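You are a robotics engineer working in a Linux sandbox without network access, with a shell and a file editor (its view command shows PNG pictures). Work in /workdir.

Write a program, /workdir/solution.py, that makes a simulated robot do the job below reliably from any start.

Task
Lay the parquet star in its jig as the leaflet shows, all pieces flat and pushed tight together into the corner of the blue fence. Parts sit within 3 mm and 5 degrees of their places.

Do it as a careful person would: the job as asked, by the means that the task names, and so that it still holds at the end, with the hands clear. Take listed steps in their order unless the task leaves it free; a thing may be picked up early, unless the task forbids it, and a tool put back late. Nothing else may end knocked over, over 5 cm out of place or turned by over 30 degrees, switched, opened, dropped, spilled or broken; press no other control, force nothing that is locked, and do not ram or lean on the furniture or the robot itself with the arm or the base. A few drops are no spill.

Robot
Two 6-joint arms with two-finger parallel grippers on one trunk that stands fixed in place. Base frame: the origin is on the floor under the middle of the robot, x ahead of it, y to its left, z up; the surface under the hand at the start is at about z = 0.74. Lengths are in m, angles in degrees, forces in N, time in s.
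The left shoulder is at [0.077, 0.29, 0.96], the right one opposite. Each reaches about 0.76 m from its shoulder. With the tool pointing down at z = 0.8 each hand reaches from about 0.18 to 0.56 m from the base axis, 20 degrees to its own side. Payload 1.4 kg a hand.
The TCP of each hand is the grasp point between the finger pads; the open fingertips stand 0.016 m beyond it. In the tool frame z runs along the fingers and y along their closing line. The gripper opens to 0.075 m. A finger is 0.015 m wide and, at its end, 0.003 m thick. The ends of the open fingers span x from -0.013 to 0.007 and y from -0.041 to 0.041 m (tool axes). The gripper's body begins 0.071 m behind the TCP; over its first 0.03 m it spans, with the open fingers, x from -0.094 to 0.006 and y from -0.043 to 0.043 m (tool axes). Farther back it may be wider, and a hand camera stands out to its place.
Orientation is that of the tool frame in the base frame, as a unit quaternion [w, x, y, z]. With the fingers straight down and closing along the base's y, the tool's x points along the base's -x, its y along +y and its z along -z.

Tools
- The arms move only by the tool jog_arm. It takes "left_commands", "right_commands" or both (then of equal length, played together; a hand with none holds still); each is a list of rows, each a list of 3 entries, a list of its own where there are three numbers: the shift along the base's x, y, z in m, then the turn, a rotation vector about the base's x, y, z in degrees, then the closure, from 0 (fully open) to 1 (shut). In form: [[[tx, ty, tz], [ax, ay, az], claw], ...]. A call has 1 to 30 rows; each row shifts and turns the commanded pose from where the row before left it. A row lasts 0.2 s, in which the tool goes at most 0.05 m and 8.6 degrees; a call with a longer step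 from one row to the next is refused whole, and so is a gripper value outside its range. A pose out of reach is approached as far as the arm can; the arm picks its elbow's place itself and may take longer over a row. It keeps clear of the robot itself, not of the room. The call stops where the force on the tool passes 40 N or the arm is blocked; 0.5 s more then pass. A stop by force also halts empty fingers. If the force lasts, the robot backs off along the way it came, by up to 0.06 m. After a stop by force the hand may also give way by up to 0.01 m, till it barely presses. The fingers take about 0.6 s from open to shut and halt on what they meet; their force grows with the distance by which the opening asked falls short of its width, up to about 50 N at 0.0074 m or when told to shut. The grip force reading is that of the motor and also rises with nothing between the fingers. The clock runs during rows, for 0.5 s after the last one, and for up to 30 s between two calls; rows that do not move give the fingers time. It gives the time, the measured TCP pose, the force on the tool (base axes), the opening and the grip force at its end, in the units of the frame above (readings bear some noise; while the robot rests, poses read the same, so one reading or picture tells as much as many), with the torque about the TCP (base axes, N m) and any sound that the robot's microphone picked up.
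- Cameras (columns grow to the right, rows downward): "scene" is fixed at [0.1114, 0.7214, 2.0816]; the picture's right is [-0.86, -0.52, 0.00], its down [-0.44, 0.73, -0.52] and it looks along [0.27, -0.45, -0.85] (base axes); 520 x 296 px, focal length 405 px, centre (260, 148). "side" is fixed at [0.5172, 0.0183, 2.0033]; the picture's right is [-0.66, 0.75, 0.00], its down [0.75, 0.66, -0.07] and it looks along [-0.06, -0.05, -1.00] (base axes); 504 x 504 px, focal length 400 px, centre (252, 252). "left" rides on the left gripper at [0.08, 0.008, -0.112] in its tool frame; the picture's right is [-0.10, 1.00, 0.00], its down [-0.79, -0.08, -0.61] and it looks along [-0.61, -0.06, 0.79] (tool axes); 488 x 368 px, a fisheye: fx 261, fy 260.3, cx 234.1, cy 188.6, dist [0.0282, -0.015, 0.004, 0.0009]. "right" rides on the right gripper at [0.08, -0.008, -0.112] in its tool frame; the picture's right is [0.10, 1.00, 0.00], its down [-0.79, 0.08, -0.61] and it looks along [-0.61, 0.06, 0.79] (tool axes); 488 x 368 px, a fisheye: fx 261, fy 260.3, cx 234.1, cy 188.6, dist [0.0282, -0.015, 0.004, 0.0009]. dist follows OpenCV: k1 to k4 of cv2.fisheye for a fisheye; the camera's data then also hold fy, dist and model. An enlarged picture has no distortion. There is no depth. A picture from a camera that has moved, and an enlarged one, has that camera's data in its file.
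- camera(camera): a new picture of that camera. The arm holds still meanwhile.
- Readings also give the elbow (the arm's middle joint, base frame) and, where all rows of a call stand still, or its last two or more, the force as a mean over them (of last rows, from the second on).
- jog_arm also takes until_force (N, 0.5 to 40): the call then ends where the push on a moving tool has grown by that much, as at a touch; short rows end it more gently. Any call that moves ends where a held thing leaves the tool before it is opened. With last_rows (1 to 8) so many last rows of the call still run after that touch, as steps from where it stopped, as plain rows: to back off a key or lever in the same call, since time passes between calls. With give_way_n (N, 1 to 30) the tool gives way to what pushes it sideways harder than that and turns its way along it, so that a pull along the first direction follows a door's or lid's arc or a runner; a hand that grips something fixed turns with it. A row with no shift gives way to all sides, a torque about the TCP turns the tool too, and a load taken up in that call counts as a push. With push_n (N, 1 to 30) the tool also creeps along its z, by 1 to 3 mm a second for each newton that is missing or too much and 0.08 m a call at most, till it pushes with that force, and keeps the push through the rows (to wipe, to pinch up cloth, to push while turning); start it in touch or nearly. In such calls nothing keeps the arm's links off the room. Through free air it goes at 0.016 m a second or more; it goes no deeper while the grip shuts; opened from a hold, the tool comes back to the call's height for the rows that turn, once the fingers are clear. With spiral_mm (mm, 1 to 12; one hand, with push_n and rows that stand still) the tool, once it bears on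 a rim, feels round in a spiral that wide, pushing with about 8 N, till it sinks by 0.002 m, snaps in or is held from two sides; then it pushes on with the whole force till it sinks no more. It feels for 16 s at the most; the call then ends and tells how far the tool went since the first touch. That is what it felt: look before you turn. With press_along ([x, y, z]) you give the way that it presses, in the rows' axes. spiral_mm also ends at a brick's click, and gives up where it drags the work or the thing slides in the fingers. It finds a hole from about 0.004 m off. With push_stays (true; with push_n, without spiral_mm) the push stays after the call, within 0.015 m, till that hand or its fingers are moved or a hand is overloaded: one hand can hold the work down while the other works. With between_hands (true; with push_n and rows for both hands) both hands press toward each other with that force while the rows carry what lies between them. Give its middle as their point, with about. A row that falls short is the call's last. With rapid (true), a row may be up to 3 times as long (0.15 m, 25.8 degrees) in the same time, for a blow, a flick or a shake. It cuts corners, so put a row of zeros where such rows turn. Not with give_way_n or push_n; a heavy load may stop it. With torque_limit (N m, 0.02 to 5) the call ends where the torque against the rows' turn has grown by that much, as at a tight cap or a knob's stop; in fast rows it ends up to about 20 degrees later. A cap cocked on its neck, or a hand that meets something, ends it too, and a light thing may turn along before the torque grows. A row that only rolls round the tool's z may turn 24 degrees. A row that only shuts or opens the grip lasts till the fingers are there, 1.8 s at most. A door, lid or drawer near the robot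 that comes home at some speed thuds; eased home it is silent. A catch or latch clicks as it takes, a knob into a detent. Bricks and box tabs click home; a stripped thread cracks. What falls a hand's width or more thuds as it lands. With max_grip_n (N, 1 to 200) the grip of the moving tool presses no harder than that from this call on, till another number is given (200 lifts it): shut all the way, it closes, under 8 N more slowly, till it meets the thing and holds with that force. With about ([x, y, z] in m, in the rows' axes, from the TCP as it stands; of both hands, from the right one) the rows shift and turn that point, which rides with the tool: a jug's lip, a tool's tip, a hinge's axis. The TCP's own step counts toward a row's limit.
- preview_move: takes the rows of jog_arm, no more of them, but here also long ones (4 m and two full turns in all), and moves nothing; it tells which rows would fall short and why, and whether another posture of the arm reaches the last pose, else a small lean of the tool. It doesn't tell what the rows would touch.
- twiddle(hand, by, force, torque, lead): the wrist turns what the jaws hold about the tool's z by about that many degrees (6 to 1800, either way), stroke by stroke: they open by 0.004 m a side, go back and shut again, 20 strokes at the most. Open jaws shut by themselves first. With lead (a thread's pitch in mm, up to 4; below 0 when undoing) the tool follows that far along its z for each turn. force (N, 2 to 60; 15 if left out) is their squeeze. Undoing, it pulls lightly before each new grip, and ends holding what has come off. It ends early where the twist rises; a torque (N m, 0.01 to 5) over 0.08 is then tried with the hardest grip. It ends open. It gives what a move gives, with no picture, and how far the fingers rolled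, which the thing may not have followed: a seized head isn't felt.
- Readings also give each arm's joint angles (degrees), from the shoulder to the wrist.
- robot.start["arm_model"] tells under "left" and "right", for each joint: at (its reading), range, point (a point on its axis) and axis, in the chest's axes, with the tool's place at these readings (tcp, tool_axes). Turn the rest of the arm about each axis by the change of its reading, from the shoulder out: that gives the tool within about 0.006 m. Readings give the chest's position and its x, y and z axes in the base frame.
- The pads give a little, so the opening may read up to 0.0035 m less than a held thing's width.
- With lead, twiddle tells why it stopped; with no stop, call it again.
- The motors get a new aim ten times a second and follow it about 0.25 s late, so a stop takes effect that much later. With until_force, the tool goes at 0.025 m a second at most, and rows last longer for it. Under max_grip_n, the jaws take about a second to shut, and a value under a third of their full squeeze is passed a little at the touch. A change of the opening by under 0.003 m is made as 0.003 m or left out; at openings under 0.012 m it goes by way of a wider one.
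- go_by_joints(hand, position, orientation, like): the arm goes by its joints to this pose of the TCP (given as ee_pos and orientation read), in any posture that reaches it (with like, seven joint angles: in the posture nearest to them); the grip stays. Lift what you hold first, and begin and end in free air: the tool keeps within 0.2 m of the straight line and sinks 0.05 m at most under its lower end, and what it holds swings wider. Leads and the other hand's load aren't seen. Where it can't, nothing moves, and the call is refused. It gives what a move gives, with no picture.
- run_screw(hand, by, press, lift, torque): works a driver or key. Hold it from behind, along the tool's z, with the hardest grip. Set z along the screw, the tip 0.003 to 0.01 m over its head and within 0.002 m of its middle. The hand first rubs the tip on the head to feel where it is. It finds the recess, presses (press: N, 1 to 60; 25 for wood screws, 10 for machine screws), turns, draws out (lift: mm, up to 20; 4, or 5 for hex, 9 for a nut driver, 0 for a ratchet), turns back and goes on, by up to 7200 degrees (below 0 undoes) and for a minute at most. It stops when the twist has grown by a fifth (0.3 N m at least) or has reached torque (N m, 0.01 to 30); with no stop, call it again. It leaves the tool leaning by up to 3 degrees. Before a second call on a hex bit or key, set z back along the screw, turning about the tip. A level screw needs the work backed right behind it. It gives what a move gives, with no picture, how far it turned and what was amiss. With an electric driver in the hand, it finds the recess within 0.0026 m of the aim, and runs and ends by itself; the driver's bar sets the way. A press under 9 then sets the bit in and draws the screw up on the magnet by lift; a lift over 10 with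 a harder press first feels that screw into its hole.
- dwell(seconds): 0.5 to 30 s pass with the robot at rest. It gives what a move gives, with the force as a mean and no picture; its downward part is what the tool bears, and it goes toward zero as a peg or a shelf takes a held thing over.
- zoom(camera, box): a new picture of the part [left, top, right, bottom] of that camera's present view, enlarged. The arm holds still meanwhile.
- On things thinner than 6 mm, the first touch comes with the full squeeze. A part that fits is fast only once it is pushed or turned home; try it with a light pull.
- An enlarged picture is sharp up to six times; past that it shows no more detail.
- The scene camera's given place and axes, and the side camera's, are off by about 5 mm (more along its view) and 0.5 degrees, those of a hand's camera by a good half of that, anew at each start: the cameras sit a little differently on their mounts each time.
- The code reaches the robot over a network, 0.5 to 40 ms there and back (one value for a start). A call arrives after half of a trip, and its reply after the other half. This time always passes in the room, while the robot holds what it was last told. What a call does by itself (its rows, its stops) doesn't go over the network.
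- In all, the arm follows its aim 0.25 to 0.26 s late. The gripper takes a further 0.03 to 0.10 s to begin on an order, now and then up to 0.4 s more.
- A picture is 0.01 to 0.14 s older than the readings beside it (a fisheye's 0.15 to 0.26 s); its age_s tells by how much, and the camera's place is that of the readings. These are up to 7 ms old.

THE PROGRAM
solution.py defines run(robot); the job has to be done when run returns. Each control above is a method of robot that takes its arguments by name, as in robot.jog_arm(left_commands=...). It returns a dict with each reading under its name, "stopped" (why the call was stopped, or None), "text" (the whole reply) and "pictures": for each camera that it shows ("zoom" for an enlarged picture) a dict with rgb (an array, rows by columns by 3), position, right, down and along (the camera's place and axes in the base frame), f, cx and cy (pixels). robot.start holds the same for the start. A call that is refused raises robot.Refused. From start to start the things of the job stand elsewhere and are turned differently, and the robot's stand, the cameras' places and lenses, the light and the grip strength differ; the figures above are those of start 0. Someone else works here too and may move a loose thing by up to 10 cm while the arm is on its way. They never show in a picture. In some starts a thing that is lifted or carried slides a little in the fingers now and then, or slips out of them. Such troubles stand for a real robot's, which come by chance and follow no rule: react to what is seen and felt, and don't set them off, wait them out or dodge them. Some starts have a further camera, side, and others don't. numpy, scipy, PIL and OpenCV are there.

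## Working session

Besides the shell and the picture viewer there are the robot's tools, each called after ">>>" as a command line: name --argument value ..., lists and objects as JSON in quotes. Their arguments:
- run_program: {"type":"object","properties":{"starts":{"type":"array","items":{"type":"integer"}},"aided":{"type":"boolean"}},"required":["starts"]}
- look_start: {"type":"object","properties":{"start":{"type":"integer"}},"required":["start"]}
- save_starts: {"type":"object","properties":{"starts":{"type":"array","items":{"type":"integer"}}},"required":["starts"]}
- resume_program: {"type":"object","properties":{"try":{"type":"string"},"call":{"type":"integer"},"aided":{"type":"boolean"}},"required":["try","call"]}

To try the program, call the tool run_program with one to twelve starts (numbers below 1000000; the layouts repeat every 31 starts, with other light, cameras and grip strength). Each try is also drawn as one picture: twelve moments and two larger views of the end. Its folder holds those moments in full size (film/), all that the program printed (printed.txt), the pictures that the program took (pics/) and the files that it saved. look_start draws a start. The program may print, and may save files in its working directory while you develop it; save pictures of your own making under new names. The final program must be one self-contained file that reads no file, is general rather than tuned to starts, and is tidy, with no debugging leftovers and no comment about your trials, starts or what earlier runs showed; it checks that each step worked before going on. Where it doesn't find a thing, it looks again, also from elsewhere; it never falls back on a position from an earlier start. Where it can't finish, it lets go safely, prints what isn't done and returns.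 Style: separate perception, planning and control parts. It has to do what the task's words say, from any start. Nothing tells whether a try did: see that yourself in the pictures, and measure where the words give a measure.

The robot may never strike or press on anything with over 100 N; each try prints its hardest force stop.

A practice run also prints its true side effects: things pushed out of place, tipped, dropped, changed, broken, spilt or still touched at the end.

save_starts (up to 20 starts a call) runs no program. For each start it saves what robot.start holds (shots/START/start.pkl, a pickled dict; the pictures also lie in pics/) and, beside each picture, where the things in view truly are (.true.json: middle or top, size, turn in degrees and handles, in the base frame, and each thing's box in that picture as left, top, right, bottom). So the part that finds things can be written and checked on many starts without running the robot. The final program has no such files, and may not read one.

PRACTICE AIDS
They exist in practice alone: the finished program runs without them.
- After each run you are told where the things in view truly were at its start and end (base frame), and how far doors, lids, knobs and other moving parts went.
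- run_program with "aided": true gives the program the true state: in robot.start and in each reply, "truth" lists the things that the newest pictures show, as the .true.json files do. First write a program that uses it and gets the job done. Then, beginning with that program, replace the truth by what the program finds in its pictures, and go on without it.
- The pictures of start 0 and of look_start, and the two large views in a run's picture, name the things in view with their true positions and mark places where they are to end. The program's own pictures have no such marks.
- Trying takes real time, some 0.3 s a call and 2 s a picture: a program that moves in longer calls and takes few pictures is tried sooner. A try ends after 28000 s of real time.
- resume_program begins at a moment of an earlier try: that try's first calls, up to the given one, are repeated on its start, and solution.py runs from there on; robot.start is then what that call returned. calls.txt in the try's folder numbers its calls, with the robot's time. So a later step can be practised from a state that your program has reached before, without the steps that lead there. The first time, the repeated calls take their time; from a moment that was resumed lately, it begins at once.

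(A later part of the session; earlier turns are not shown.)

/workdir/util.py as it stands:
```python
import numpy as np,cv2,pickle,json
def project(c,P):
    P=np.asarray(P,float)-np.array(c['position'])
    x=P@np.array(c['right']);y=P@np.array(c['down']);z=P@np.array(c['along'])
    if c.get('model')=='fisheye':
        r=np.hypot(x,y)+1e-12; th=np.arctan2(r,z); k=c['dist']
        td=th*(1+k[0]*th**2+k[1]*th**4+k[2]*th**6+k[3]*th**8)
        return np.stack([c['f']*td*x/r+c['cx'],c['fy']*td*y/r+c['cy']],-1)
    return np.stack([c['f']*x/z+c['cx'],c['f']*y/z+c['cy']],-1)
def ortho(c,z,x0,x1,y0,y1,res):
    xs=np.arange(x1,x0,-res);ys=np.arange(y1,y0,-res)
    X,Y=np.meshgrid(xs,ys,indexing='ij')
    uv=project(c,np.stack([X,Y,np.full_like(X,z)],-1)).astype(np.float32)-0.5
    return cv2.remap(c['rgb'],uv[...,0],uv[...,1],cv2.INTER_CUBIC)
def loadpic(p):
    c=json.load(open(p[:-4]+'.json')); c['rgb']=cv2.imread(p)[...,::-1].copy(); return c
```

```bash
cd /workdir && cat runs/006*/printed.txt | grep -v -e ^right_ -e ^chest; ls runs/006*/ runs/006*/pics
```

```text
/workdir/runs/006_start6 ['.link', 'solution.py', 'printed.txt', 'pics'] True 2 3.13.15 (main, Aug  5 2026, 12:25:43) [GCC 15.3.0]
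4.12.0 1.16.1 2.3.5
['Refused', 'start']
--- call 0.75 []
time: 1.6
left_ee_pos: [0.3686, 0.3531, 0.9615]
left_orientation: [0.001, 0.0, 1.0, 0.001]
left_contact_force: [-4.9, -0.5, -0.9]
left_moment: [0.02, -0.01, -0.07]
left_gripper_width: 0.0749
left_finger_force: 0.0
left_joint angles: [-8.5, 18.6, 0.0, 87.1, 74.2, 90.1, -8.5]
left_elbow: [0.1631, 0.3149, 1.21]
left joints allow a turn about the tool's z of: [110.0, -130.0]
dict_keys(['stopped', 'text', 'time', 'left_ee_pos', 'left_orientation', 'left_contact_force', 'left_moment', 'left_gripper_width', 'left_finger_force', 'left_joint angles', 'left_elbow', 'right_ee_pos', 'right_orientation', 'right_contact_force', 'right_moment', 'right_gripper_width', 'right_finger_force', 'right_joint angles', 'right_elbow', "left joints allow a turn about the tool's z of", 'chest position', 'chest axes', 'pictures'])
--- call 0.8 []
time: 3.6
left_ee_pos: [0.3686, 0.3531, 0.9616]
left_orientation: [-0.003, 0.0, 1.0, 0.002]
left_contact_force: [-3.5, -0.4, -1.4]
left_mean force: [-3.21, -0.4, -1.02]
left_moment: [0.0, -0.02, -0.02]
left_gripper_width: 0.0
left_finger_force: 44.3
left_joint angles: [-8.4, 19.0, 0.0, 86.6, 74.7, 90.2, -8.4]
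left_elbow: [0.1651, 0.316, 1.21]
left joints allow a turn about the tool's z of: [110.0, -130.0]
--- call 0.94 ['left']
taken
dict_keys(['stopped', 'text', 'taken', 'pictures'])
--- call 0.87 ['zoom']
2.49 times; it has an f, cx and cy of its own
--- call 0.44 []
time: 4.7
left_ee_pos: [0.3686, 0.3531, 0.9616]
left_orientation: [-0.003, 0.0, 1.0, 0.002]
left_contact_force: [-3.3, -1.0, -0.9]
left_mean force: [-3.39, -0.55, -1.35]
left_moment: [0.03, -0.03, -0.03]
left_gripper_width: 0.0
left_finger_force: 44.5
left_joint angles: [-8.4, 19.0, 0.0, 86.6, 74.7, 90.2, -8.4]
left_elbow: [0.1651, 0.316, 1.21]
--- call 0.1 []
left hand would fall short: row 1 (row 1: joint 4 at its end (1 is at the shoulder); short by 0.207 m and 0.0 degrees; no clear posture reaches the last pose from here)
dict_keys(['stopped', 'text', 'left hand would fall short', 'pictures'])
--- call 0.44 []
time: 5.5
left_ee_pos: [0.4, 0.3009, 0.9502]
left_orientation: [0.0, 0.003, 1.0, 0.001]
left_contact_force: [-5.2, 0.0, -2.4]
left_moment: [0.02, 0.01, -0.04]
left_gripper_width: 0.0
left_finger_force: 43.9
left_joint angles: [-0.1, 25.1, 0.0, 80.6, 74.3, 90.1, -0.4]
left_elbow: [0.192, 0.3, 1.1991]
--- call 2.98 []
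time: 12.5
left_ee_pos: [0.3999, 0.3002, 0.9499]
left_orientation: [0.0, 0.001, 1.0, 0.0]
left_contact_force: [-0.8, -0.3, -0.3]
left_mean force: [-0.79, 0.02, -0.44]
left_moment: [0.0, 0.03, -0.03]
left_gripper_width: 0.0749
left_finger_force: 0.1
left_joint angles: [0.0, 25.1, 0.0, 80.7, 74.3, 90.0, -0.1]
left_elbow: [0.192, 0.3, 1.1991]
left joints allow a turn about the tool's z of: [120.0, -120.0]
--- call 0.66 ['scene']
runs/006_start6/:
calls.txt
film
film.png
pics
printed.txt
solution.py

runs/006_start6/pics:
000_left.json
000_left.png
000_right.json
000_right.png
000_scene.json
000_scene.png
000_side.json
000_side.png
003_left.json
003_left.png
004_zoom.json
004_zoom.png
011_scene.json
011_scene.png
```

```bash
mkdir -p /workdir/dev && cd /workdir && cat > dev/kin.py <<'E'
import numpy as np
from scipy.spatial.transform import Rotation as Rot
PAR=np.array([0.06,0.3,0.96,0.02,0.264,0.2523,np.radians(13.76),0.0739,0.1663,0.044])
def rz(a): c,s=np.cos(a),np.sin(a); return np.array([[c,-s,0],[s,c,0],[0,0,1.]])
def ry(a): c,s=np.cos(a),np.sin(a); return np.array([[c,0,s],[0,1,0],[-s,0,c]])
def rx(a): c,s=np.cos(a),np.sin(a); return np.array([[1,0,0],[0,c,-s],[0,s,c]])
def sgn(h): return 1 if h=='left' else -1
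def fk(h,q,P=PAR):
    s=sgn(h)
    R=rz(-s*q[0]); p=np.array([P[0],s*P[1],P[2]])+R@[P[3],0,0]
    R=R@ry(q[1]); p=p+R@[0,0,P[4]]
    R=R@ry(q[2]); p=p+R@ry(-P[6])@[0,0,P[5]]
    R=R@ry(q[3]); p=p+R@[0,0,P[7]]
    R=R@rx(-s*(q[4]-np.pi/2))@rz(-s*q[5])
    return p+R@[P[9],0,P[8]],R
def ik(h,p,R,P=PAR):
    s=sgn(h)
    w=p-R@[P[9],0,P[8]]-[P[0],s*P[1],P[2]]
    az=np.arctan2(w[1],w[0]); L=rz(-az)@R; w=rz(-az)@w
    pitch=np.arctan2(L[0,2],L[2,2])%(2*np.pi)
    M=ry(-pitch)@L
    side=np.arctan2(-M[1,2],M[2,2]); roll=np.arctan2(-M[0,1],M[0,0])
    r=w[0]-P[3]-P[7]*np.sin(pitch); z=w[2]-P[7]*np.cos(pitch)
    c=(r*r+z*z-P[4]**2-P[5]**2)/(2*P[4]*P[5])
    if abs(c)>1: return None
    b=np.arccos(c); q2=np.arctan2(r,z)-np.arctan2(P[5]*np.sin(b),P[4]+P[5]*c)
    q3=b+P[6]
    return np.array([-s*az,q2,q3,pitch-q2-q3,np.pi/2-s*side,-s*roll])
def quat2R(q): return Rot.from_quat([q[1],q[2],q[3],q[0]]).as_matrix()
def R2quat(R): q=Rot.from_matrix(R).as_quat(); return [q[3],q[0],q[1],q[2]]
def joints(r,h): q=np.radians(r[h+'_joint angles']); return q[[0,1,3,4,5,6]]
def toolR(head,tilt=0,roll=0):
    "tool leaning outward along heading by tilt, then rolled about its z"
    return rz(head)@ry(np.pi-tilt)@rz(roll)
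E
cat > dev/t1.py <<'E'
import sys; sys.path.insert(0,'/workdir/dev')
from kin import *
import pickle
from scipy.optimize import least_squares
D=[]
for s in range(31):
    d=pickle.load(open(f'/workdir/shots/{s}/start.pkl','rb'))
    for h in('left','right'):
        a=d['arm_model'][h]
        q=np.radians(a['at'])[[0,1,3,4,5,6]]
        D.append((h,q,np.array(d[h+'_ee_pos']),quat2R(d[h+'_orientation']),d['pictures'][h]))
def res(P): return np.concatenate([fk(h,q,P)[0]-p for h,q,p,R,c in D]+[(P-PAR)*0.01])
print(np.abs(res(PAR)).max()); o=least_squares(res,PAR); print(o.x,np.abs(o.fun).max())
print(max(np.degrees(Rot.from_matrix(fk(h,q)[1].T@R).magnitude()) for h,q,p,R,c in D))
print(max(np.abs(ik(h,*fk(h,q))-q).max() for h,q,p,R,c in D))
for h,q,p,R,c in D[:8]:
    p,R=fk(h,q); C=np.stack([c['right'],c['down'],c['along']],1)
    print(h,(R.T@(c['position']-p)).round(4),Rot.from_matrix(R.T@C).as_rotvec(degrees=True).round(2),c['f'],c['fy'],c['cx'],c['cy'],c['dist'])
E
python3 dev/t1.py; python3 -c "
import cv2,numpy as np
d='runs/006_start6/pics/'
a=cv2.imread(d+'003_left.png');b=cv2.imread(d+'004_zoom.png')
cv2.imwrite('/tmp/a.png',np.hstack([cv2.resize(a,None,fx=976/368,fy=976/368,interpolation=cv2.INTER_CUBIC)[:,150:1150],cv2.resize(b,None,fx=2,fy=2,interpolation=cv2.INTER_CUBIC)]))"
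```

```text
0.00038995249347761884
[0.06009289 0.29999992 0.9557596  0.01989834 0.26412366 0.25230225
 0.23972614 0.06787265 0.16819722 0.04404356] 0.0002911412073525188
0.14368735177795172
1.3322676295501878e-15
left [ 0.0807  0.0091 -0.1115] [-28.37 -31.42  91.66] 261.0 260.3 234.1 188.6 [ 0.0282 -0.015   0.004   0.0009]
right [ 0.0799 -0.0077 -0.1106] [-30.52 -27.76  80.99] 261.0 260.3 234.1 188.6 [ 0.0282 -0.015   0.004   0.0009]
left [ 0.0791  0.0073 -0.1112] [-28.4  -31.33  91.72] 261.0 260.3 234.1 188.6 [ 0.0282 -0.015   0.004   0.0009]
right [ 0.0803 -0.008  -0.1104] [-30.52 -27.68  81.07] 261.0 260.3 234.1 188.6 [ 0.0282 -0.015   0.004   0.0009]
left [ 0.0792  0.0075 -0.1113] [-28.45 -31.38  91.86] 261.0 260.3 234.1 188.6 [ 0.0282 -0.015   0.004   0.0009]
right [ 0.0802 -0.0081 -0.1106] [-30.57 -27.73  81.2 ] 261.0 260.3 234.1 188.6 [ 0.0282 -0.015   0.004   0.0009]
left [ 0.0795  0.0084 -0.1115] [-28.49 -31.42  91.83] 261.0 260.3 234.1 188.6 [ 0.0282 -0.015   0.004   0.0009]
right [ 0.0799 -0.0077 -0.1108] [-30.62 -27.75  81.16] 261.0 260.3 234.1 188.6 [ 0.0282 -0.015   0.004   0.0009]
```

View /tmp/a.png

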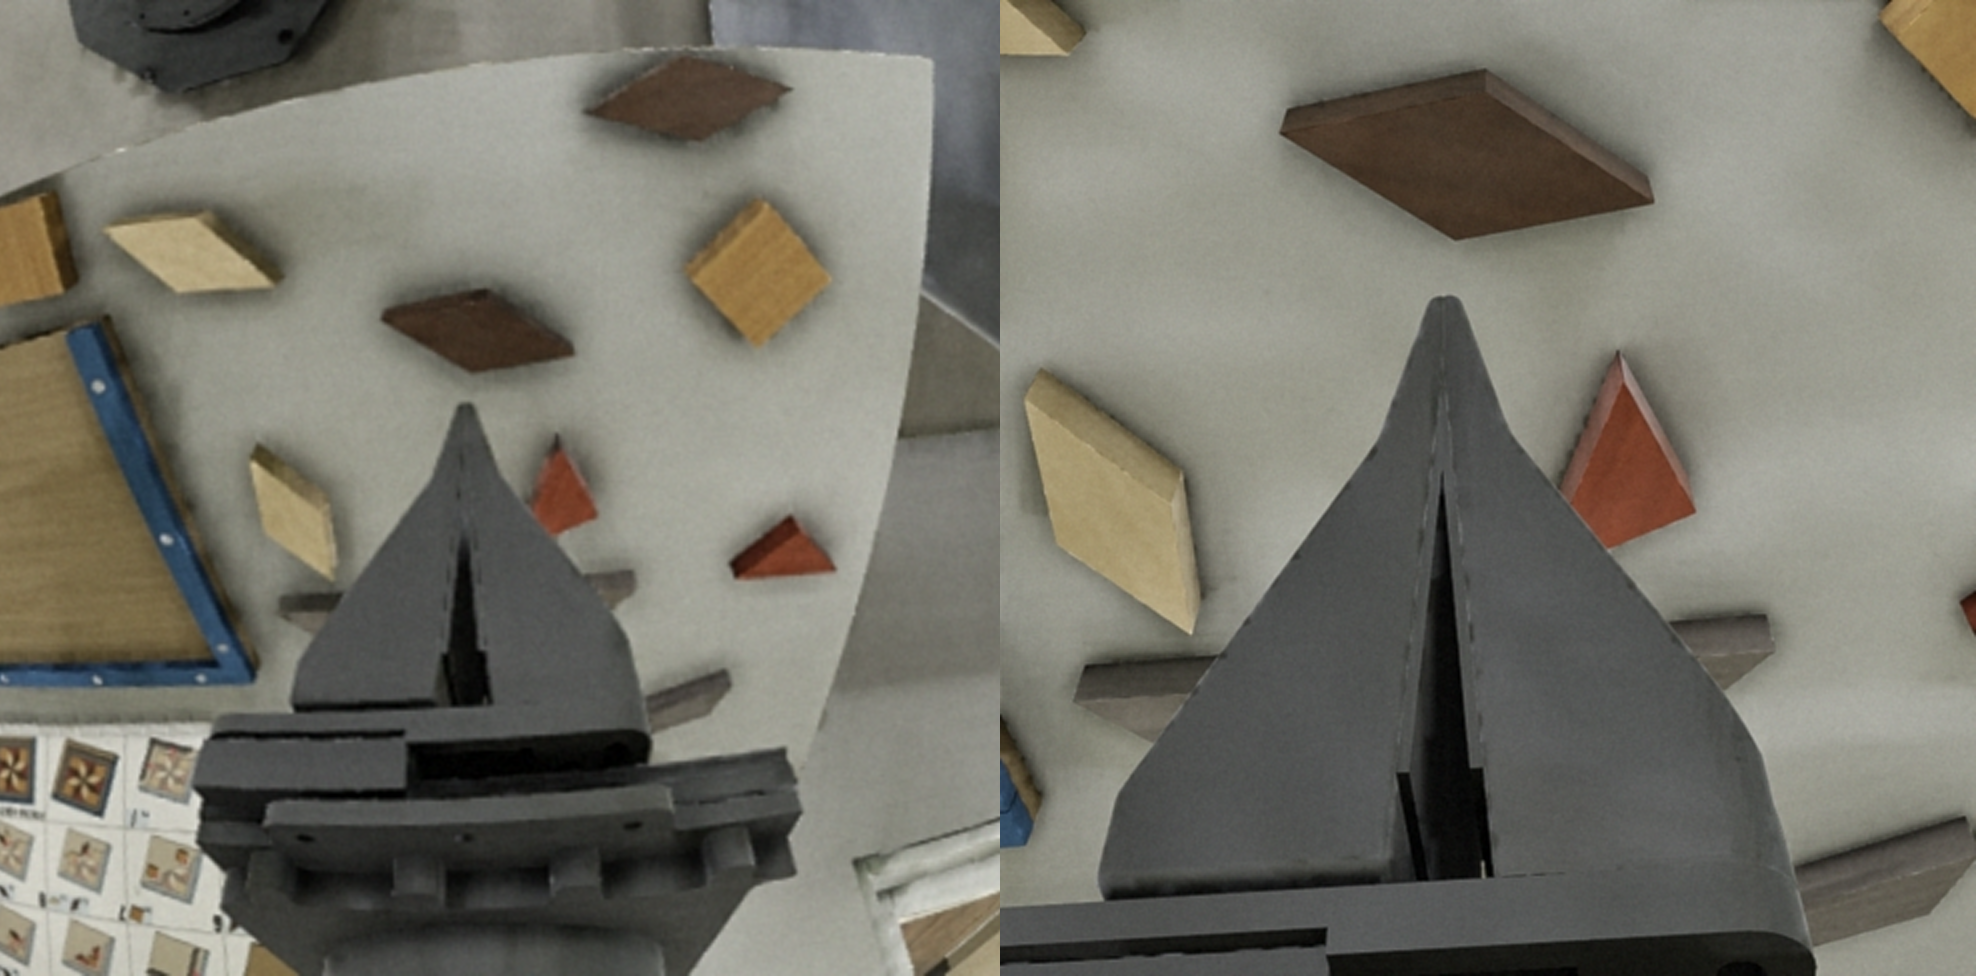

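```bash
cd /workdir && cp util.py dev/util.py && cat > dev/rig.py <<'E'
import numpy as np,pickle,time
from kin import *
from util import project
class Rig:
    def __init__(s,robot):
        s.r=robot; s.last=robot.start; s.log=[]; s.claw={'left':0,'right':0}
        s.cmd={h:s.pose(h) for h in('left','right')}
    def pose(s,h): return np.array(s.last[h+'_ee_pos']),quat2R(s.last[h+'_orientation'])
    def move(s,h,p,R,claw=None,step=0.04,rstep=7.5,hold=0,**kw):
        p0,R0=s.cmd[h]; claw=s.claw[h] if claw is None else claw; s.claw[h]=claw
        d=np.array(p)-p0; w=Rot.from_matrix(R@R0.T).as_rotvec(degrees=True)
        n=max(1,int(np.ceil(max(np.linalg.norm(d)/step,np.linalg.norm(w)/rstep))))
        rows=[[list(d/n),list(w/n),claw]]*n+[[[0,0,0],[0,0,0],claw]]*hold
        while rows:
            s.last=s.r.jog_arm(**{h+'_commands':rows[:30]},**kw); rows=rows[30:]
            if s.last['stopped']: print('STOPPED',s.last['stopped']); break
        s.cmd[h]=(np.array(p,float),R)
        pm,Rm=s.pose(h)
        print(h,'t',s.last['time'],'cmd',np.round(p,4),'err mm',((pm-p)*1e3).round(1),'deg',Rot.from_matrix(Rm@R.T).as_rotvec(degrees=True).round(1),'q',s.last[h+'_joint angles'],'F',s.last[h+'_contact_force'],'w',s.last[h+'_gripper_width'])
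        return s.last
    def shot(s,cam,box=None,tag=''):
        r=s.r.camera(camera=cam) if box is None else s.r.zoom(camera=cam,box=[int(b) for b in box])
        c=list(r['pictures'].values())[0]
        s.log.append(dict(cam=cam,box=box,pic=c,tag=tag,read={k:v for k,v in s.last.items() if k not in('pictures','text')},truth=r.get('truth'),cmd=dict(s.cmd)))
        return c
    def save(s): pickle.dump(s.log,open('log.pkl','wb'))
E
cat > solution.py <<'E'
import sys; sys.path.insert(0,'/workdir/dev')
from rig import *
D=np.radians
def run(robot):
    g=Rig(robot)
    side=robot.start['pictures']['side']
    for h,s in(('left',1),('right',-1)):
        g.move(h,[0.35,0.35*s,0.95],toolR(0))
        for c in (0,0.25,0.5,0.75,1):
            g.move(h,*g.cmd[h],claw=c,hold=5); g.shot(h,[94,88,374,368],'finger')
            if c in(0,1): g.shot(h,None,'fingerfull')
    h='left'
    for roll,c in((0,0),(0,1),(90,0),(-90,1)):
        g.move(h,[0.55,0.25,1.2],toolR(D(-6),D(90),D(roll)),claw=c,hold=4)
        uv=project(side,[0.45,0.25,1.2]); g.shot('side',[uv[0]-90,uv[1]-90,uv[0]+90,uv[1]+90],'shape')
    g.move(h,[0.35,0.35,0.95],toolR(0),claw=0)
    rng=np.random.default_rng(0)
    for h,s in(('left',1),('right',-1)):
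        n=0
        while n<22:
            tilt=D(rng.uniform(-10,35)); head=D(rng.uniform(-110,110)-30*s); roll=D(rng.uniform(-25,25))
            R=toolR(head,tilt,roll); z=rng.uniform(0.81,0.92)
            look=np.array([0.54,0.02,0.75])+[rng.uniform(-.04,.04),rng.uniform(-.04,.04),0]
            d=R@[-0.35,0,0.94]; camz=z+(R@[0.08,0,-0.112])[2]
            cam=look+d*(camz-0.75)/d[2]; p=cam-R@[0.08,0,-0.112]
            q=ik(h,p,R)
            if q is None or p[0]>0.58 or p[0]<0.25 or abs(q[3])>D(85) or abs(q[5])>D(112) or q[2]<D(25): continue
            n+=1
            p0,R0=g.cmd[h]
            r=robot.go_by_joints(hand=h,position=list(p),orientation=R2quat(R)); g.cmd[h]=(p,R)
            g.move(h,p,R,claw=0)
            g.shot(h,None,'jigfull'); g.shot(h,[94,10,374,290],'jig')
        robot.go_by_joints(hand=h,position=[0.3,0.4*s,0.98],orientation=[0,0,1,0]); g.cmd[h]=(np.array([0.3,0.4*s,0.98]),toolR(0))
    g.save()
E
```

```text
(no output)
```

>>> run_program --starts '[6]'

```text
start 6: the program ran to its end; ended at 131 s after 213 calls; force stops 0; side effects: none; picture: runs/007_start6/film.png
truly, at the start (base frame, m): maple diamond middle [0.352, 0.208, 0.749], turned -121.0 degrees; walnut diamond middle [0.353, -0.318, 0.749], turned -93.0 degrees; maple diamond middle [0.521, 0.218, 0.749], turned 14.0 degrees; walnut diamond middle [0.339, -0.13, 0.749], turned -63.0 degrees; maple diamond middle [0.355, -0.458, 0.749], turned -89.0 degrees; walnut diamond middle [0.314, 0.458, 0.749], turned 95.0 degrees; maple diamond middle [0.43, -0.359, 0.749], turned -91.0 degrees; walnut diamond middle [0.422, 0.345, 0.749], turned -109.0 degrees; oak square middle [0.324, 0.105, 0.749], turned 175.0 degrees; cherry triangle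 middle [0.534, 0.382, 0.749], turned -25.0 degrees; ash border strip middle [0.612, 0.301, 0.749], turned -92.0 degrees; oak square middle [0.754, -0.29, 0.749], turned 157.0 degrees; cherry triangle middle [0.549, -0.386, 0.749], turned 90.0 degrees; ash border strip middle [0.625, -0.289, 0.749], turned -89.0 degrees; oak square middle [0.405, 0.491, 0.749], turned -49.0 degrees; cherry triangle middle [0.59, 0.528, 0.749], turned 86.0 degrees
truly, at the end (base frame, m): maple diamond middle [0.352, 0.208, 0.749], turned -121.0 degrees; walnut diamond middle [0.353, -0.318, 0.749], turned -93.0 degrees; maple diamond middle [0.521, 0.218, 0.749], turned 14.0 degrees; walnut diamond middle [0.339, -0.13, 0.749], turned -63.0 degrees; maple diamond middle [0.355, -0.458, 0.749], turned -89.0 degrees; walnut diamond middle [0.314, 0.458, 0.749], turned 95.0 degrees; maple diamond middle [0.43, -0.359, 0.749], turned -91.0 degrees; walnut diamond middle [0.422, 0.345, 0.749], turned -109.0 degrees; oak square middle [0.324, 0.105, 0.749], turned 175.0 degrees; cherry triangle middle [0.534, 0.382, 0.749], turned -25.0 degrees; ash border strip middle [0.612, 0.301, 0.749], turned -92.0 degrees; oak square middle [0.754, -0.29, 0.749], turned 157.0 degrees; cherry triangle middle [0.549, -0.386, 0.749], turned 90.0 degrees; ash border strip middle [0.625, -0.289, 0.749], turned -89.0 degrees; oak square middle [0.405, 0.491, 0.749], turned -49.0 degrees; cherry triangle middle [0.59, 0.528, 0.749], turned 86.0 degrees
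0.1  0.1  0.3] q [40.8, 45.6, 0.0, 65.4, 49.8, 112.2, 47.6] F [1.5, 1.3, 0.8] w 0.0749
right t 102.0 cmd [ 0.4485 -0.0686  0.9085] err mm [-0.1 -0.7 -1. ] deg [-0.3  0.3 -0.1] q [29.6, 32.9, 0.0, 78.5, 49.4, 84.9, -8.0] F [4.1, 1.7, 0.9] w 0.0749
right t 103.7 cmd [0.4508 0.0092 0.8772] err mm [-1.  -0.1  0.9] deg [0.1 0.2 0.1] q [41.6, 36.5, 0.0, 82.0, 33.5, 104.9, 20.3] F [-3.6, -2.5, -1.3] w 0.0749
right t 105.5 cmd [ 0.533  -0.0179  0.8449] err mm [ 1.7 -0.1  2.4] deg [ 0.  -0.7 -0.4] q [30.2, 56.4, 0.0, 52.4, 46.7, 91.8, 13.7] F [-6.3, -3.2, 0.1] w 0.0749
right t 107.2 cmd [ 0.4619 -0.0243  0.8932] err mm [-0.4  0.7 -1.7] deg [ 0.4  0.2 -0.2] q [35.5, 50.2, 0.0, 52.1, 64.4, 92.8, -0.6] F [6.4, 4.3, 0.6] w 0.0749
right t 109.0 cmd [ 0.4855 -0.0263  0.8762] err mm [-0.9 -0.1 -1.5] deg [-0.1  0.7  0.3] q [32.0, 40.1, 0.0, 75.6, 39.1, 95.3, 30.2] F [4.1, 3.0, -0.5] w 0.0749
right t 110.7 cmd [ 0.5142 -0.0311  0.8572] err mm [0.5 0.2 1.4] deg [ 0.3 -0.4  0. ] q [29.5, 47.4, 0.0, 66.6, 42.1, 95.5, 36.6] F [-3.2, -1.7, 0.5] w 0.0749
right t 112.7 cmd [ 0.5155 -0.1593  0.9137] err mm [-1.2 -0.9 -1.8] deg [-0.2  0.3 -0.5] q [10.2, 41.7, 0.0, 64.7, 59.8, 60.0, -42.7] F [6.1, -0.5, 0.6] w 0.0749
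right t 114.5 cmd [ 0.5417 -0.0204  0.8562] err mm [1.2 1.1 1.5] deg [ 0.3 -0.3  0.3] q [27.6, 63.2, 0.0, 37.0, 57.4, 83.3, 7.9] F [-8.9, -5.1, -1.8] w 0.0749
right t 116.5 cmd [ 0.5067 -0.0075  0.8115] err mm [0.3 1.  1.8] deg [ 0.3 -0.3  0.2] q [33.6, 69.2, 0.0, 33.4, 70.6, 105.3, 72.6] F [-7.6, -5.0, 0.2] w 0.0749
right t 118.3 cmd [0.5154 0.0118 0.8428] err mm [-1.5  0.5 -1.9] deg [ 0.1  0.7 -0.1] q [38.1, 54.0, 0.0, 59.5, 41.4, 110.0, 32.9] F [4.7, 3.6, 0.0] w 0.0749
right t 120.3 cmd [ 0.3797 -0.0279  0.9085] err mm [-0.5 -0.9 -1.7] deg [-0.6 -0.1  0.2] q [42.9, 17.2, 0.0, 103.6, 33.0, 107.1, 45.9] F [2.6, 3.3, -0.2] w 0.0749
right t 122.5 cmd [ 0.4902 -0.0995  0.9028] err mm [ 1.1 -0.4  1.3] deg [-0.2 -0.5 -0.4] q [19.8, 38.2, 0.0, 71.5, 56.1, 62.5, -62.4] F [-1.1, -1.2, -0.5] w 0.0749
right t 124.8 cmd [5.397e-01 6.000e-04 8.100e-01] err mm [0.4 1.  1.6] deg [ 0.2 -0.2  0.1] q [33.2, 64.6, 0.0, 44.5, 51.7, 105.9, 56.4] F [-6.6, -4.6, 0.6] w 0.0749
right t 127.1 cmd [ 0.5488 -0.0034  0.8127] err mm [1.6 0.9 1.1] deg [-0.  -0.3 -0.1] q [28.5, 73.5, 0.0, 26.2, 65.2, 66.7, -69.3] F [-6.7, -2.4, 0.1] w 0.0749
right t 129.2 cmd [ 0.5088 -0.0019  0.847 ] err mm [-1.1 -0.2 -1.6] deg [-0.3  0.5  0.2] q [30.9, 45.4, 0.0, 75.4, 27.7, 84.4, 12.2] F [6.7, 3.6, -1.1] w 0.0749
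```

```bash
cd /workdir && cat > dev/t2.py <<'E'
import pickle,cv2,numpy as np
L=pickle.load(open('/workdir/runs/007_start6/log.pkl','rb'))
def mont(ims,n,f):
    ims=[i[...,::-1] for i in ims]
    while len(ims)%n: ims.append(ims[0]*0)
    cv2.imwrite(f,np.vstack([np.hstack(ims[j:j+n]) for j in range(0,len(ims),n)]))
mont([l['pic']['rgb'] for l in L if l['tag']=='shape'],4,'/tmp/a.png')
mont([l['pic']['rgb'] for l in L if l['tag']=='jig'][:12],4,'/tmp/b.png')
E
python3 dev/t2.py
```

```text
(no output)
```

View /tmp/a.png

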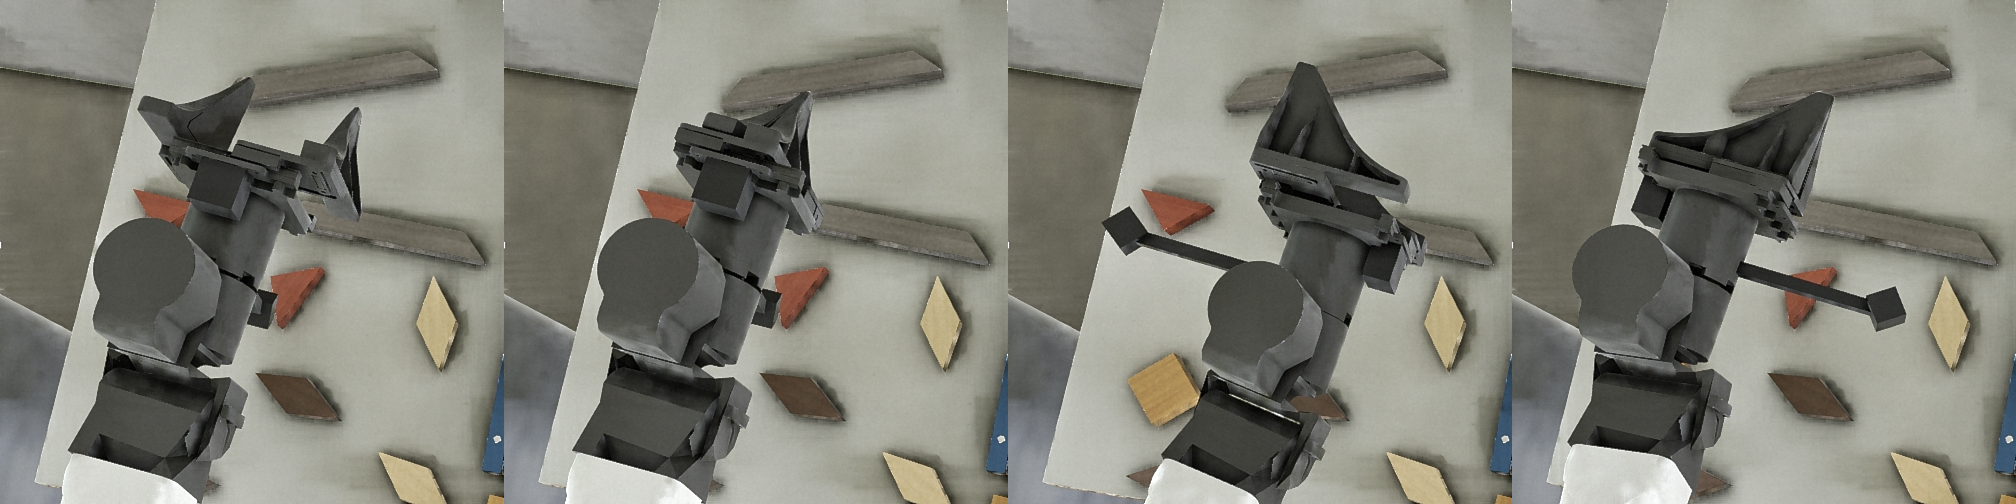

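View /tmp/b.png

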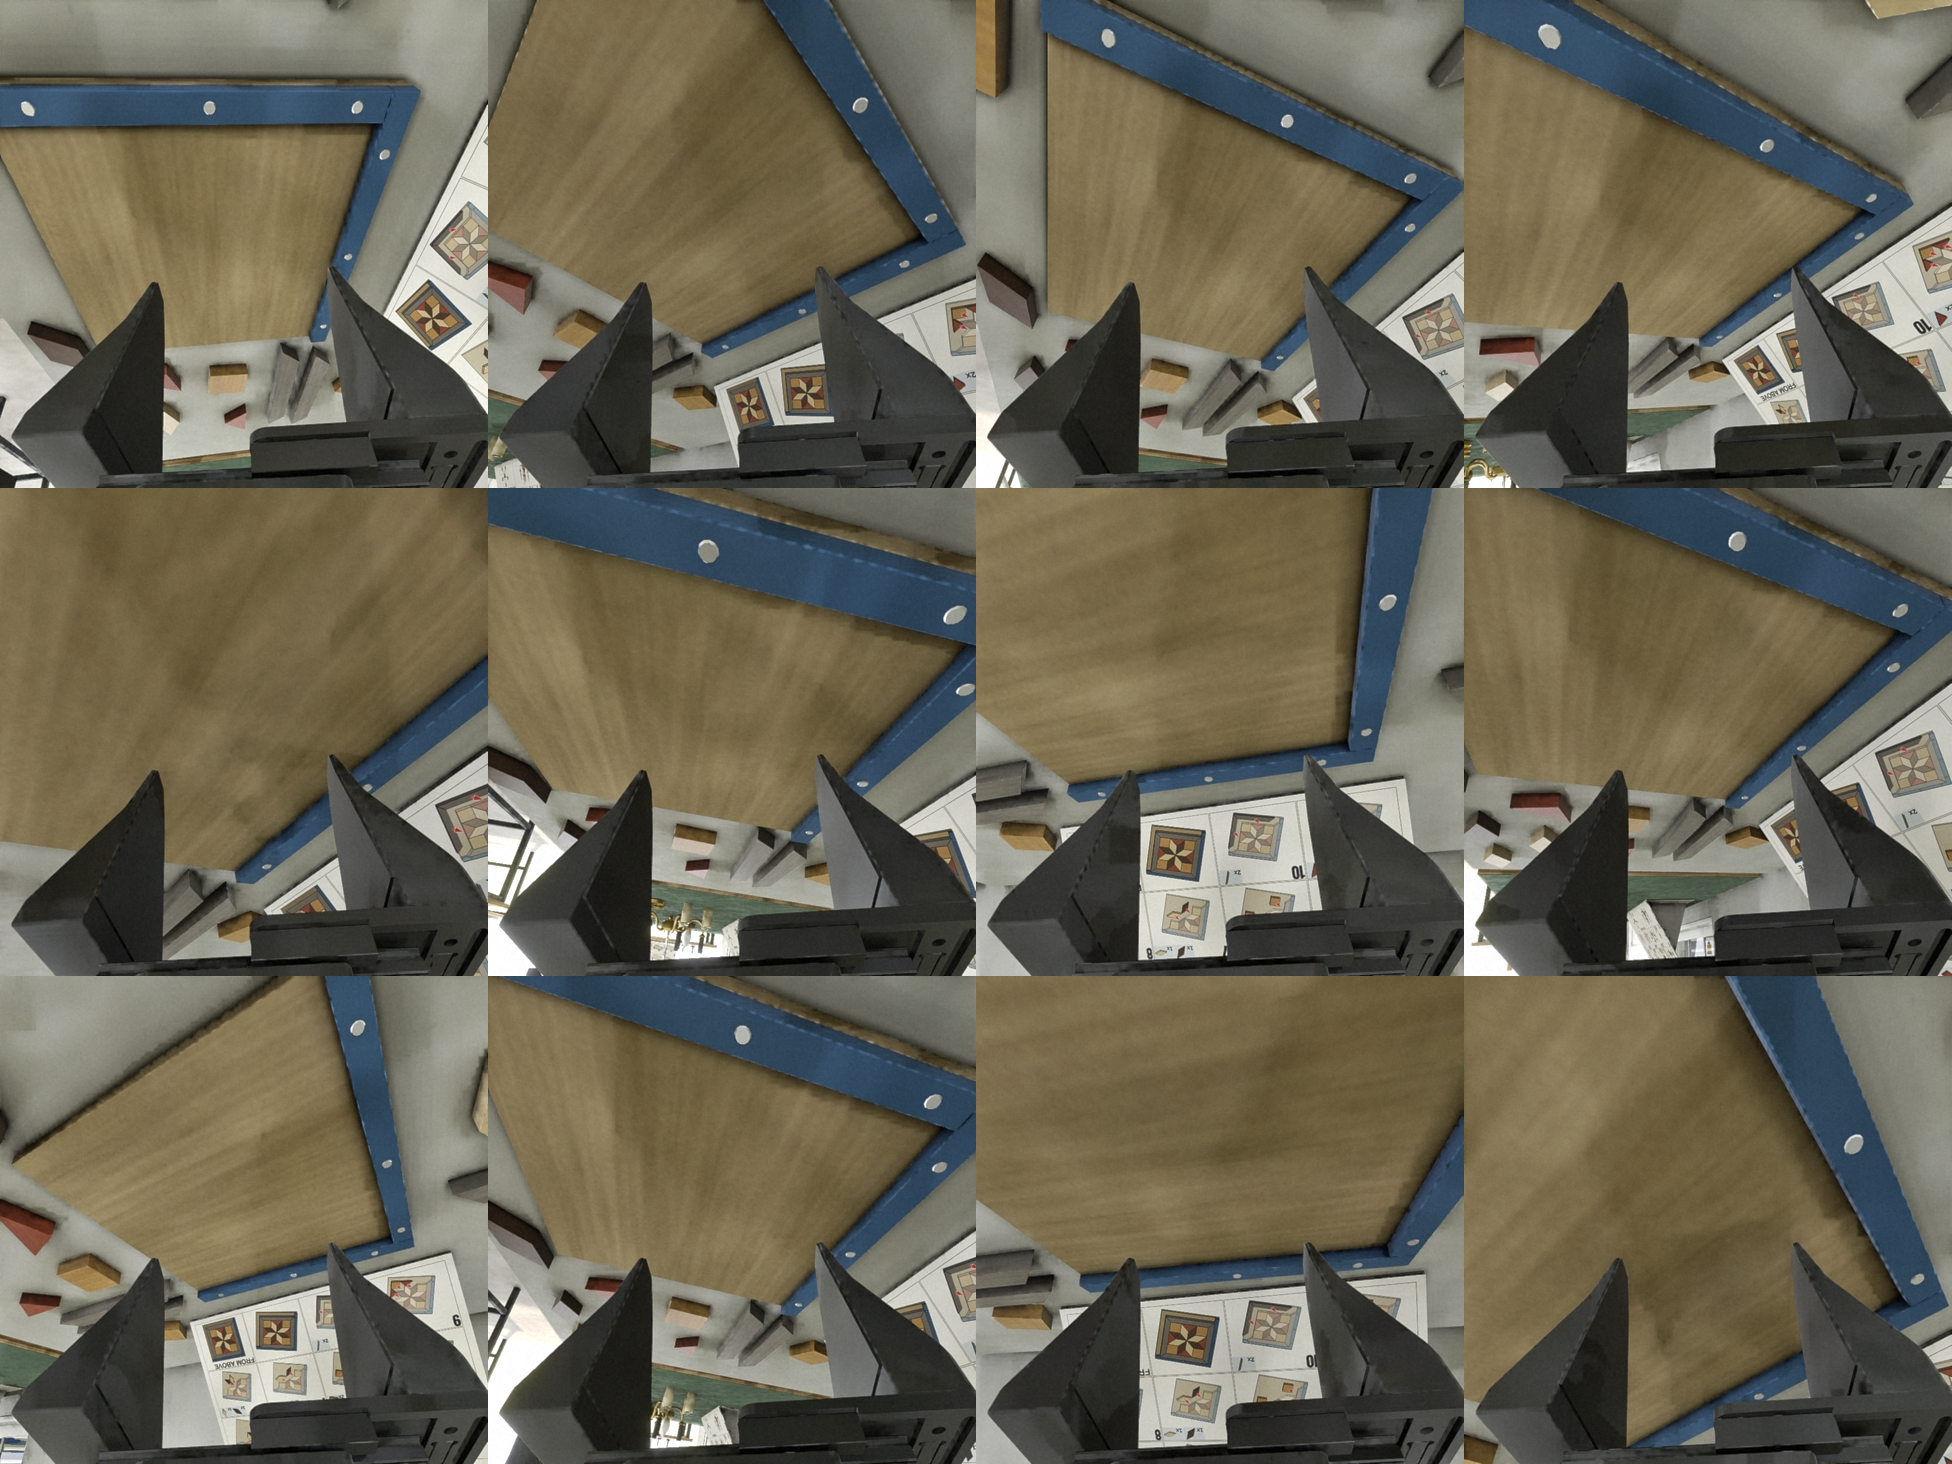

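```bash
cd /workdir && cat > dev/t3.py <<'E'
import sys; sys.path.insert(0,'/workdir/dev')
from util import *
c=loadpic('/workdir/runs/004_start6/pics/010_zoom.png')
def back(c,uv,z):
    d=np.array(c['right'])*(uv[0]-c['cx'])/c['f']+np.array(c['down'])*(uv[1]-c['cy'])/c['f']+np.array(c['along'])
    return np.array(c['position'])+d*(z-c['position'][2])/d[2]
pts=dict(oc=(1230,89),ofar=(1918,198),ifar=(1915,243),ic=(1270,142),inear=(1153,775),onear=(1103,770),s1=(1326,126),s2=(1567,164),s3=(1833,206),t1=(1235,188),t2=(1191,424),t3=(1141,690))
P={k:back(c,((v[0]-1008)/2,v[1]/2),0.765) for k,v in pts.items()}
P['bc']=back(c,((1816-1008)/2,890/2),0.75)
for k,v in P.items(): print(k,v.round(4),(v-P['ic']).round(4))
print(back(c,((1124-1008)/2,832/2),0.759),back(c,((1258-1008)/2,866/2),0.759),back(c,((1225-1008)/2,1000/2),0.759),back(c,((1088-1008)/2,965/2),0.759))
L=pickle.load(open('/workdir/runs/007_start6/log.pkl','rb'))
ims=[l['pic']['rgb'][...,::-1] for l in L if l['tag']=='jig']
cv2.imwrite('/tmp/a.png',cv2.resize(np.hstack([ims[2][:300],ims[30][:300]]),None,fx=2,fy=2,interpolation=cv2.INTER_CUBIC))
E
python3 dev/t3.py
```

```text
oc [0.6611 0.1346 0.765 ] [0.0197 0.02   0.    ]
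ofar [ 0.66   -0.1495  0.765 ] [ 0.0186 -0.2641  0.    ]
ifar [ 0.641  -0.1509  0.765 ] [-0.0004 -0.2655  0.    ]
ic [0.6414 0.1146 0.765 ] [0. 0. 0.]
inear [0.378  0.1154 0.765 ] [-0.2634  0.0008  0.    ]
onear [0.3768 0.1352 0.765 ] [-0.2646  0.0206  0.    ]
s1 [0.6518 0.0932 0.765 ] [ 0.0104 -0.0214  0.    ]
s2 [ 0.6515 -0.0064  0.765 ] [ 0.0101 -0.121   0.    ]
s3 [ 0.6511 -0.1159  0.765 ] [ 0.0097 -0.2304  0.    ]
t1 [0.6199 0.1253 0.765 ] [-0.0215  0.0107  0.    ]
t2 [0.52   0.1256 0.765 ] [-0.1214  0.011   0.    ]
t3 [0.4105 0.1261 0.765 ] [-0.2309  0.0115  0.    ]
bc [ 0.3764 -0.1497  0.75  ] [-0.265  -0.2643 -0.015 ]
[0.35458865 0.12345254 0.759     ] [0.34978987 0.06902713 0.759     ] [0.29612295 0.07271898 0.759     ] [0.30098078 0.12797519 0.759     ]
```

View /tmp/a.png

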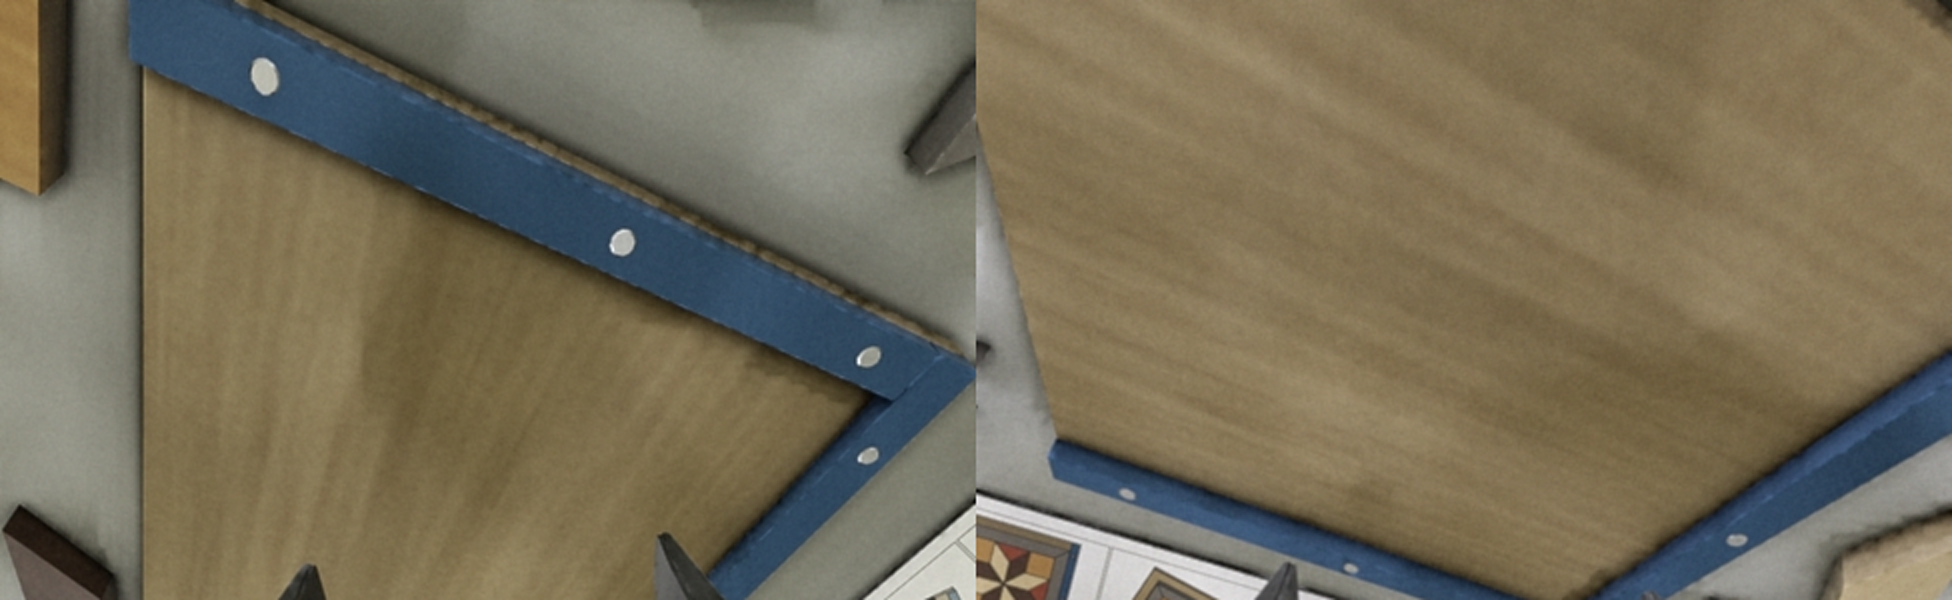

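```bash
cd /workdir && cat > dev/t4.py <<'E'
import sys; sys.path.insert(0,'/workdir/dev')
from util import *
from kin import *
from scipy.optimize import least_squares
from scipy import ndimage as ndi
L=[l for l in pickle.load(open('/workdir/runs/007_start6/log.pkl','rb')) if l['tag'] in('jigfull','jig')]
# blobs: bright low-chroma spots enclosed by blue
def screws(rgb):
    f=rgb.astype(float); blue=(f[...,2]-f[...,0])/(f.sum(2)+30)>0.09
    holes=ndi.binary_fill_holes(blue)&~blue
    lab,n=ndi.label(holes); out=[]
    for i,sl in enumerate(ndi.find_objects(lab)):
        m=lab==i+1
        if 4<m.sum()<900 and f[m].mean()>110:
            m=ndi.binary_dilation(m,iterations=2); ring=ndi.binary_dilation(m)&~m
            w=np.clip(f[...,0]-np.median(f[...,0][ring]),0,None)*m; w=np.minimum(w,np.percentile(w[m],80))
            y,x=ndi.center_of_mass(w); out.append((x+.5,y+.5))
    return np.array(out).reshape(-1,2)
S=np.array([[.01,-.022],[.01,-.122],[.01,-.232],[-.022,.01],[-.122,.01],[-.232,.01]])
S3=np.c_[S+[0.640,0.111],np.full(6,0.764)]
for l in L[:30:2]:
    c=l['pic']; d=screws(c['rgb']); uv=project(c,S3)
    if len(d):
        D=np.linalg.norm(uv[:,None]-d[None],axis=2); j=D.argmin(1)
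        print(l['cam'],len(d),[(d[j[i]]-uv[i]).round(0).tolist() for i in range(6) if D[i,j[i]]<25])
for l in L[44:74:2]:
    c=l['pic']; d=screws(c['rgb']); uv=project(c,S3)
    if len(d):
        D=np.linalg.norm(uv[:,None]-d[None],axis=2); j=D.argmin(1)
        print(l['cam'],len(d),[(d[j[i]]-uv[i]).round(0).tolist() for i in range(6) if D[i,j[i]]<25])
E
python3 dev/t4.py
```

```text
left 6 [[6.0, -4.0], [9.0, -2.0], [11.0, 1.0], [4.0, -5.0], [3.0, -2.0], [6.0, 1.0]]
left 3 [[4.0, 1.0], [3.0, -1.0], [-2.0, -1.0]]
left 5 [[7.0, -2.0], [10.0, 4.0], [5.0, -3.0], [2.0, -2.0], [2.0, 3.0]]
left 2 [[6.0, 1.0], [1.0, 5.0]]
left 1 [[10.0, 16.0]]
left 6 [[7.0, -1.0], [8.0, 3.0], [9.0, 4.0], [5.0, -3.0], [4.0, -1.0], [7.0, 3.0]]
left 2 [[9.0, -16.0], [4.0, -21.0]]
left 4 [[5.0, 1.0], [7.0, 4.0], [4.0, -1.0], [0.0, 0.0]]
left 3 [[21.0, -13.0], [4.0, 2.0], [1.0, 1.0], [-5.0, 2.0]]
left 5 [[16.0, 16.0], [14.0, 16.0], [13.0, 16.0], [16.0, 14.0], [15.0, 13.0]]
left 2 [[6.0, -7.0], [2.0, -13.0]]
left 2 []
left 5 [[4.0, -6.0], [7.0, -1.0], [1.0, -7.0], [-1.0, -4.0], [4.0, 1.0]]
left 4 [[1.0, -24.0], [11.0, 2.0], [8.0, -2.0], [5.0, -1.0], [5.0, 1.0]]
right 3 [[8.0, 18.0], [17.0, 13.0]]
right 1 []
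right 2 []
right 2 []
right 2 []
right 3 [[17.0, 14.0]]
right 1 [[15.0, 14.0]]
right 2 []
right 2 [[21.0, 10.0]]
right 2 [[15.0, 12.0]]
right 2 []
right 1 []
right 2 [[3.0, 21.0], [7.0, 22.0]]
right 5 [[12.0, 19.0], [17.0, 16.0], [20.0, 11.0]]
```

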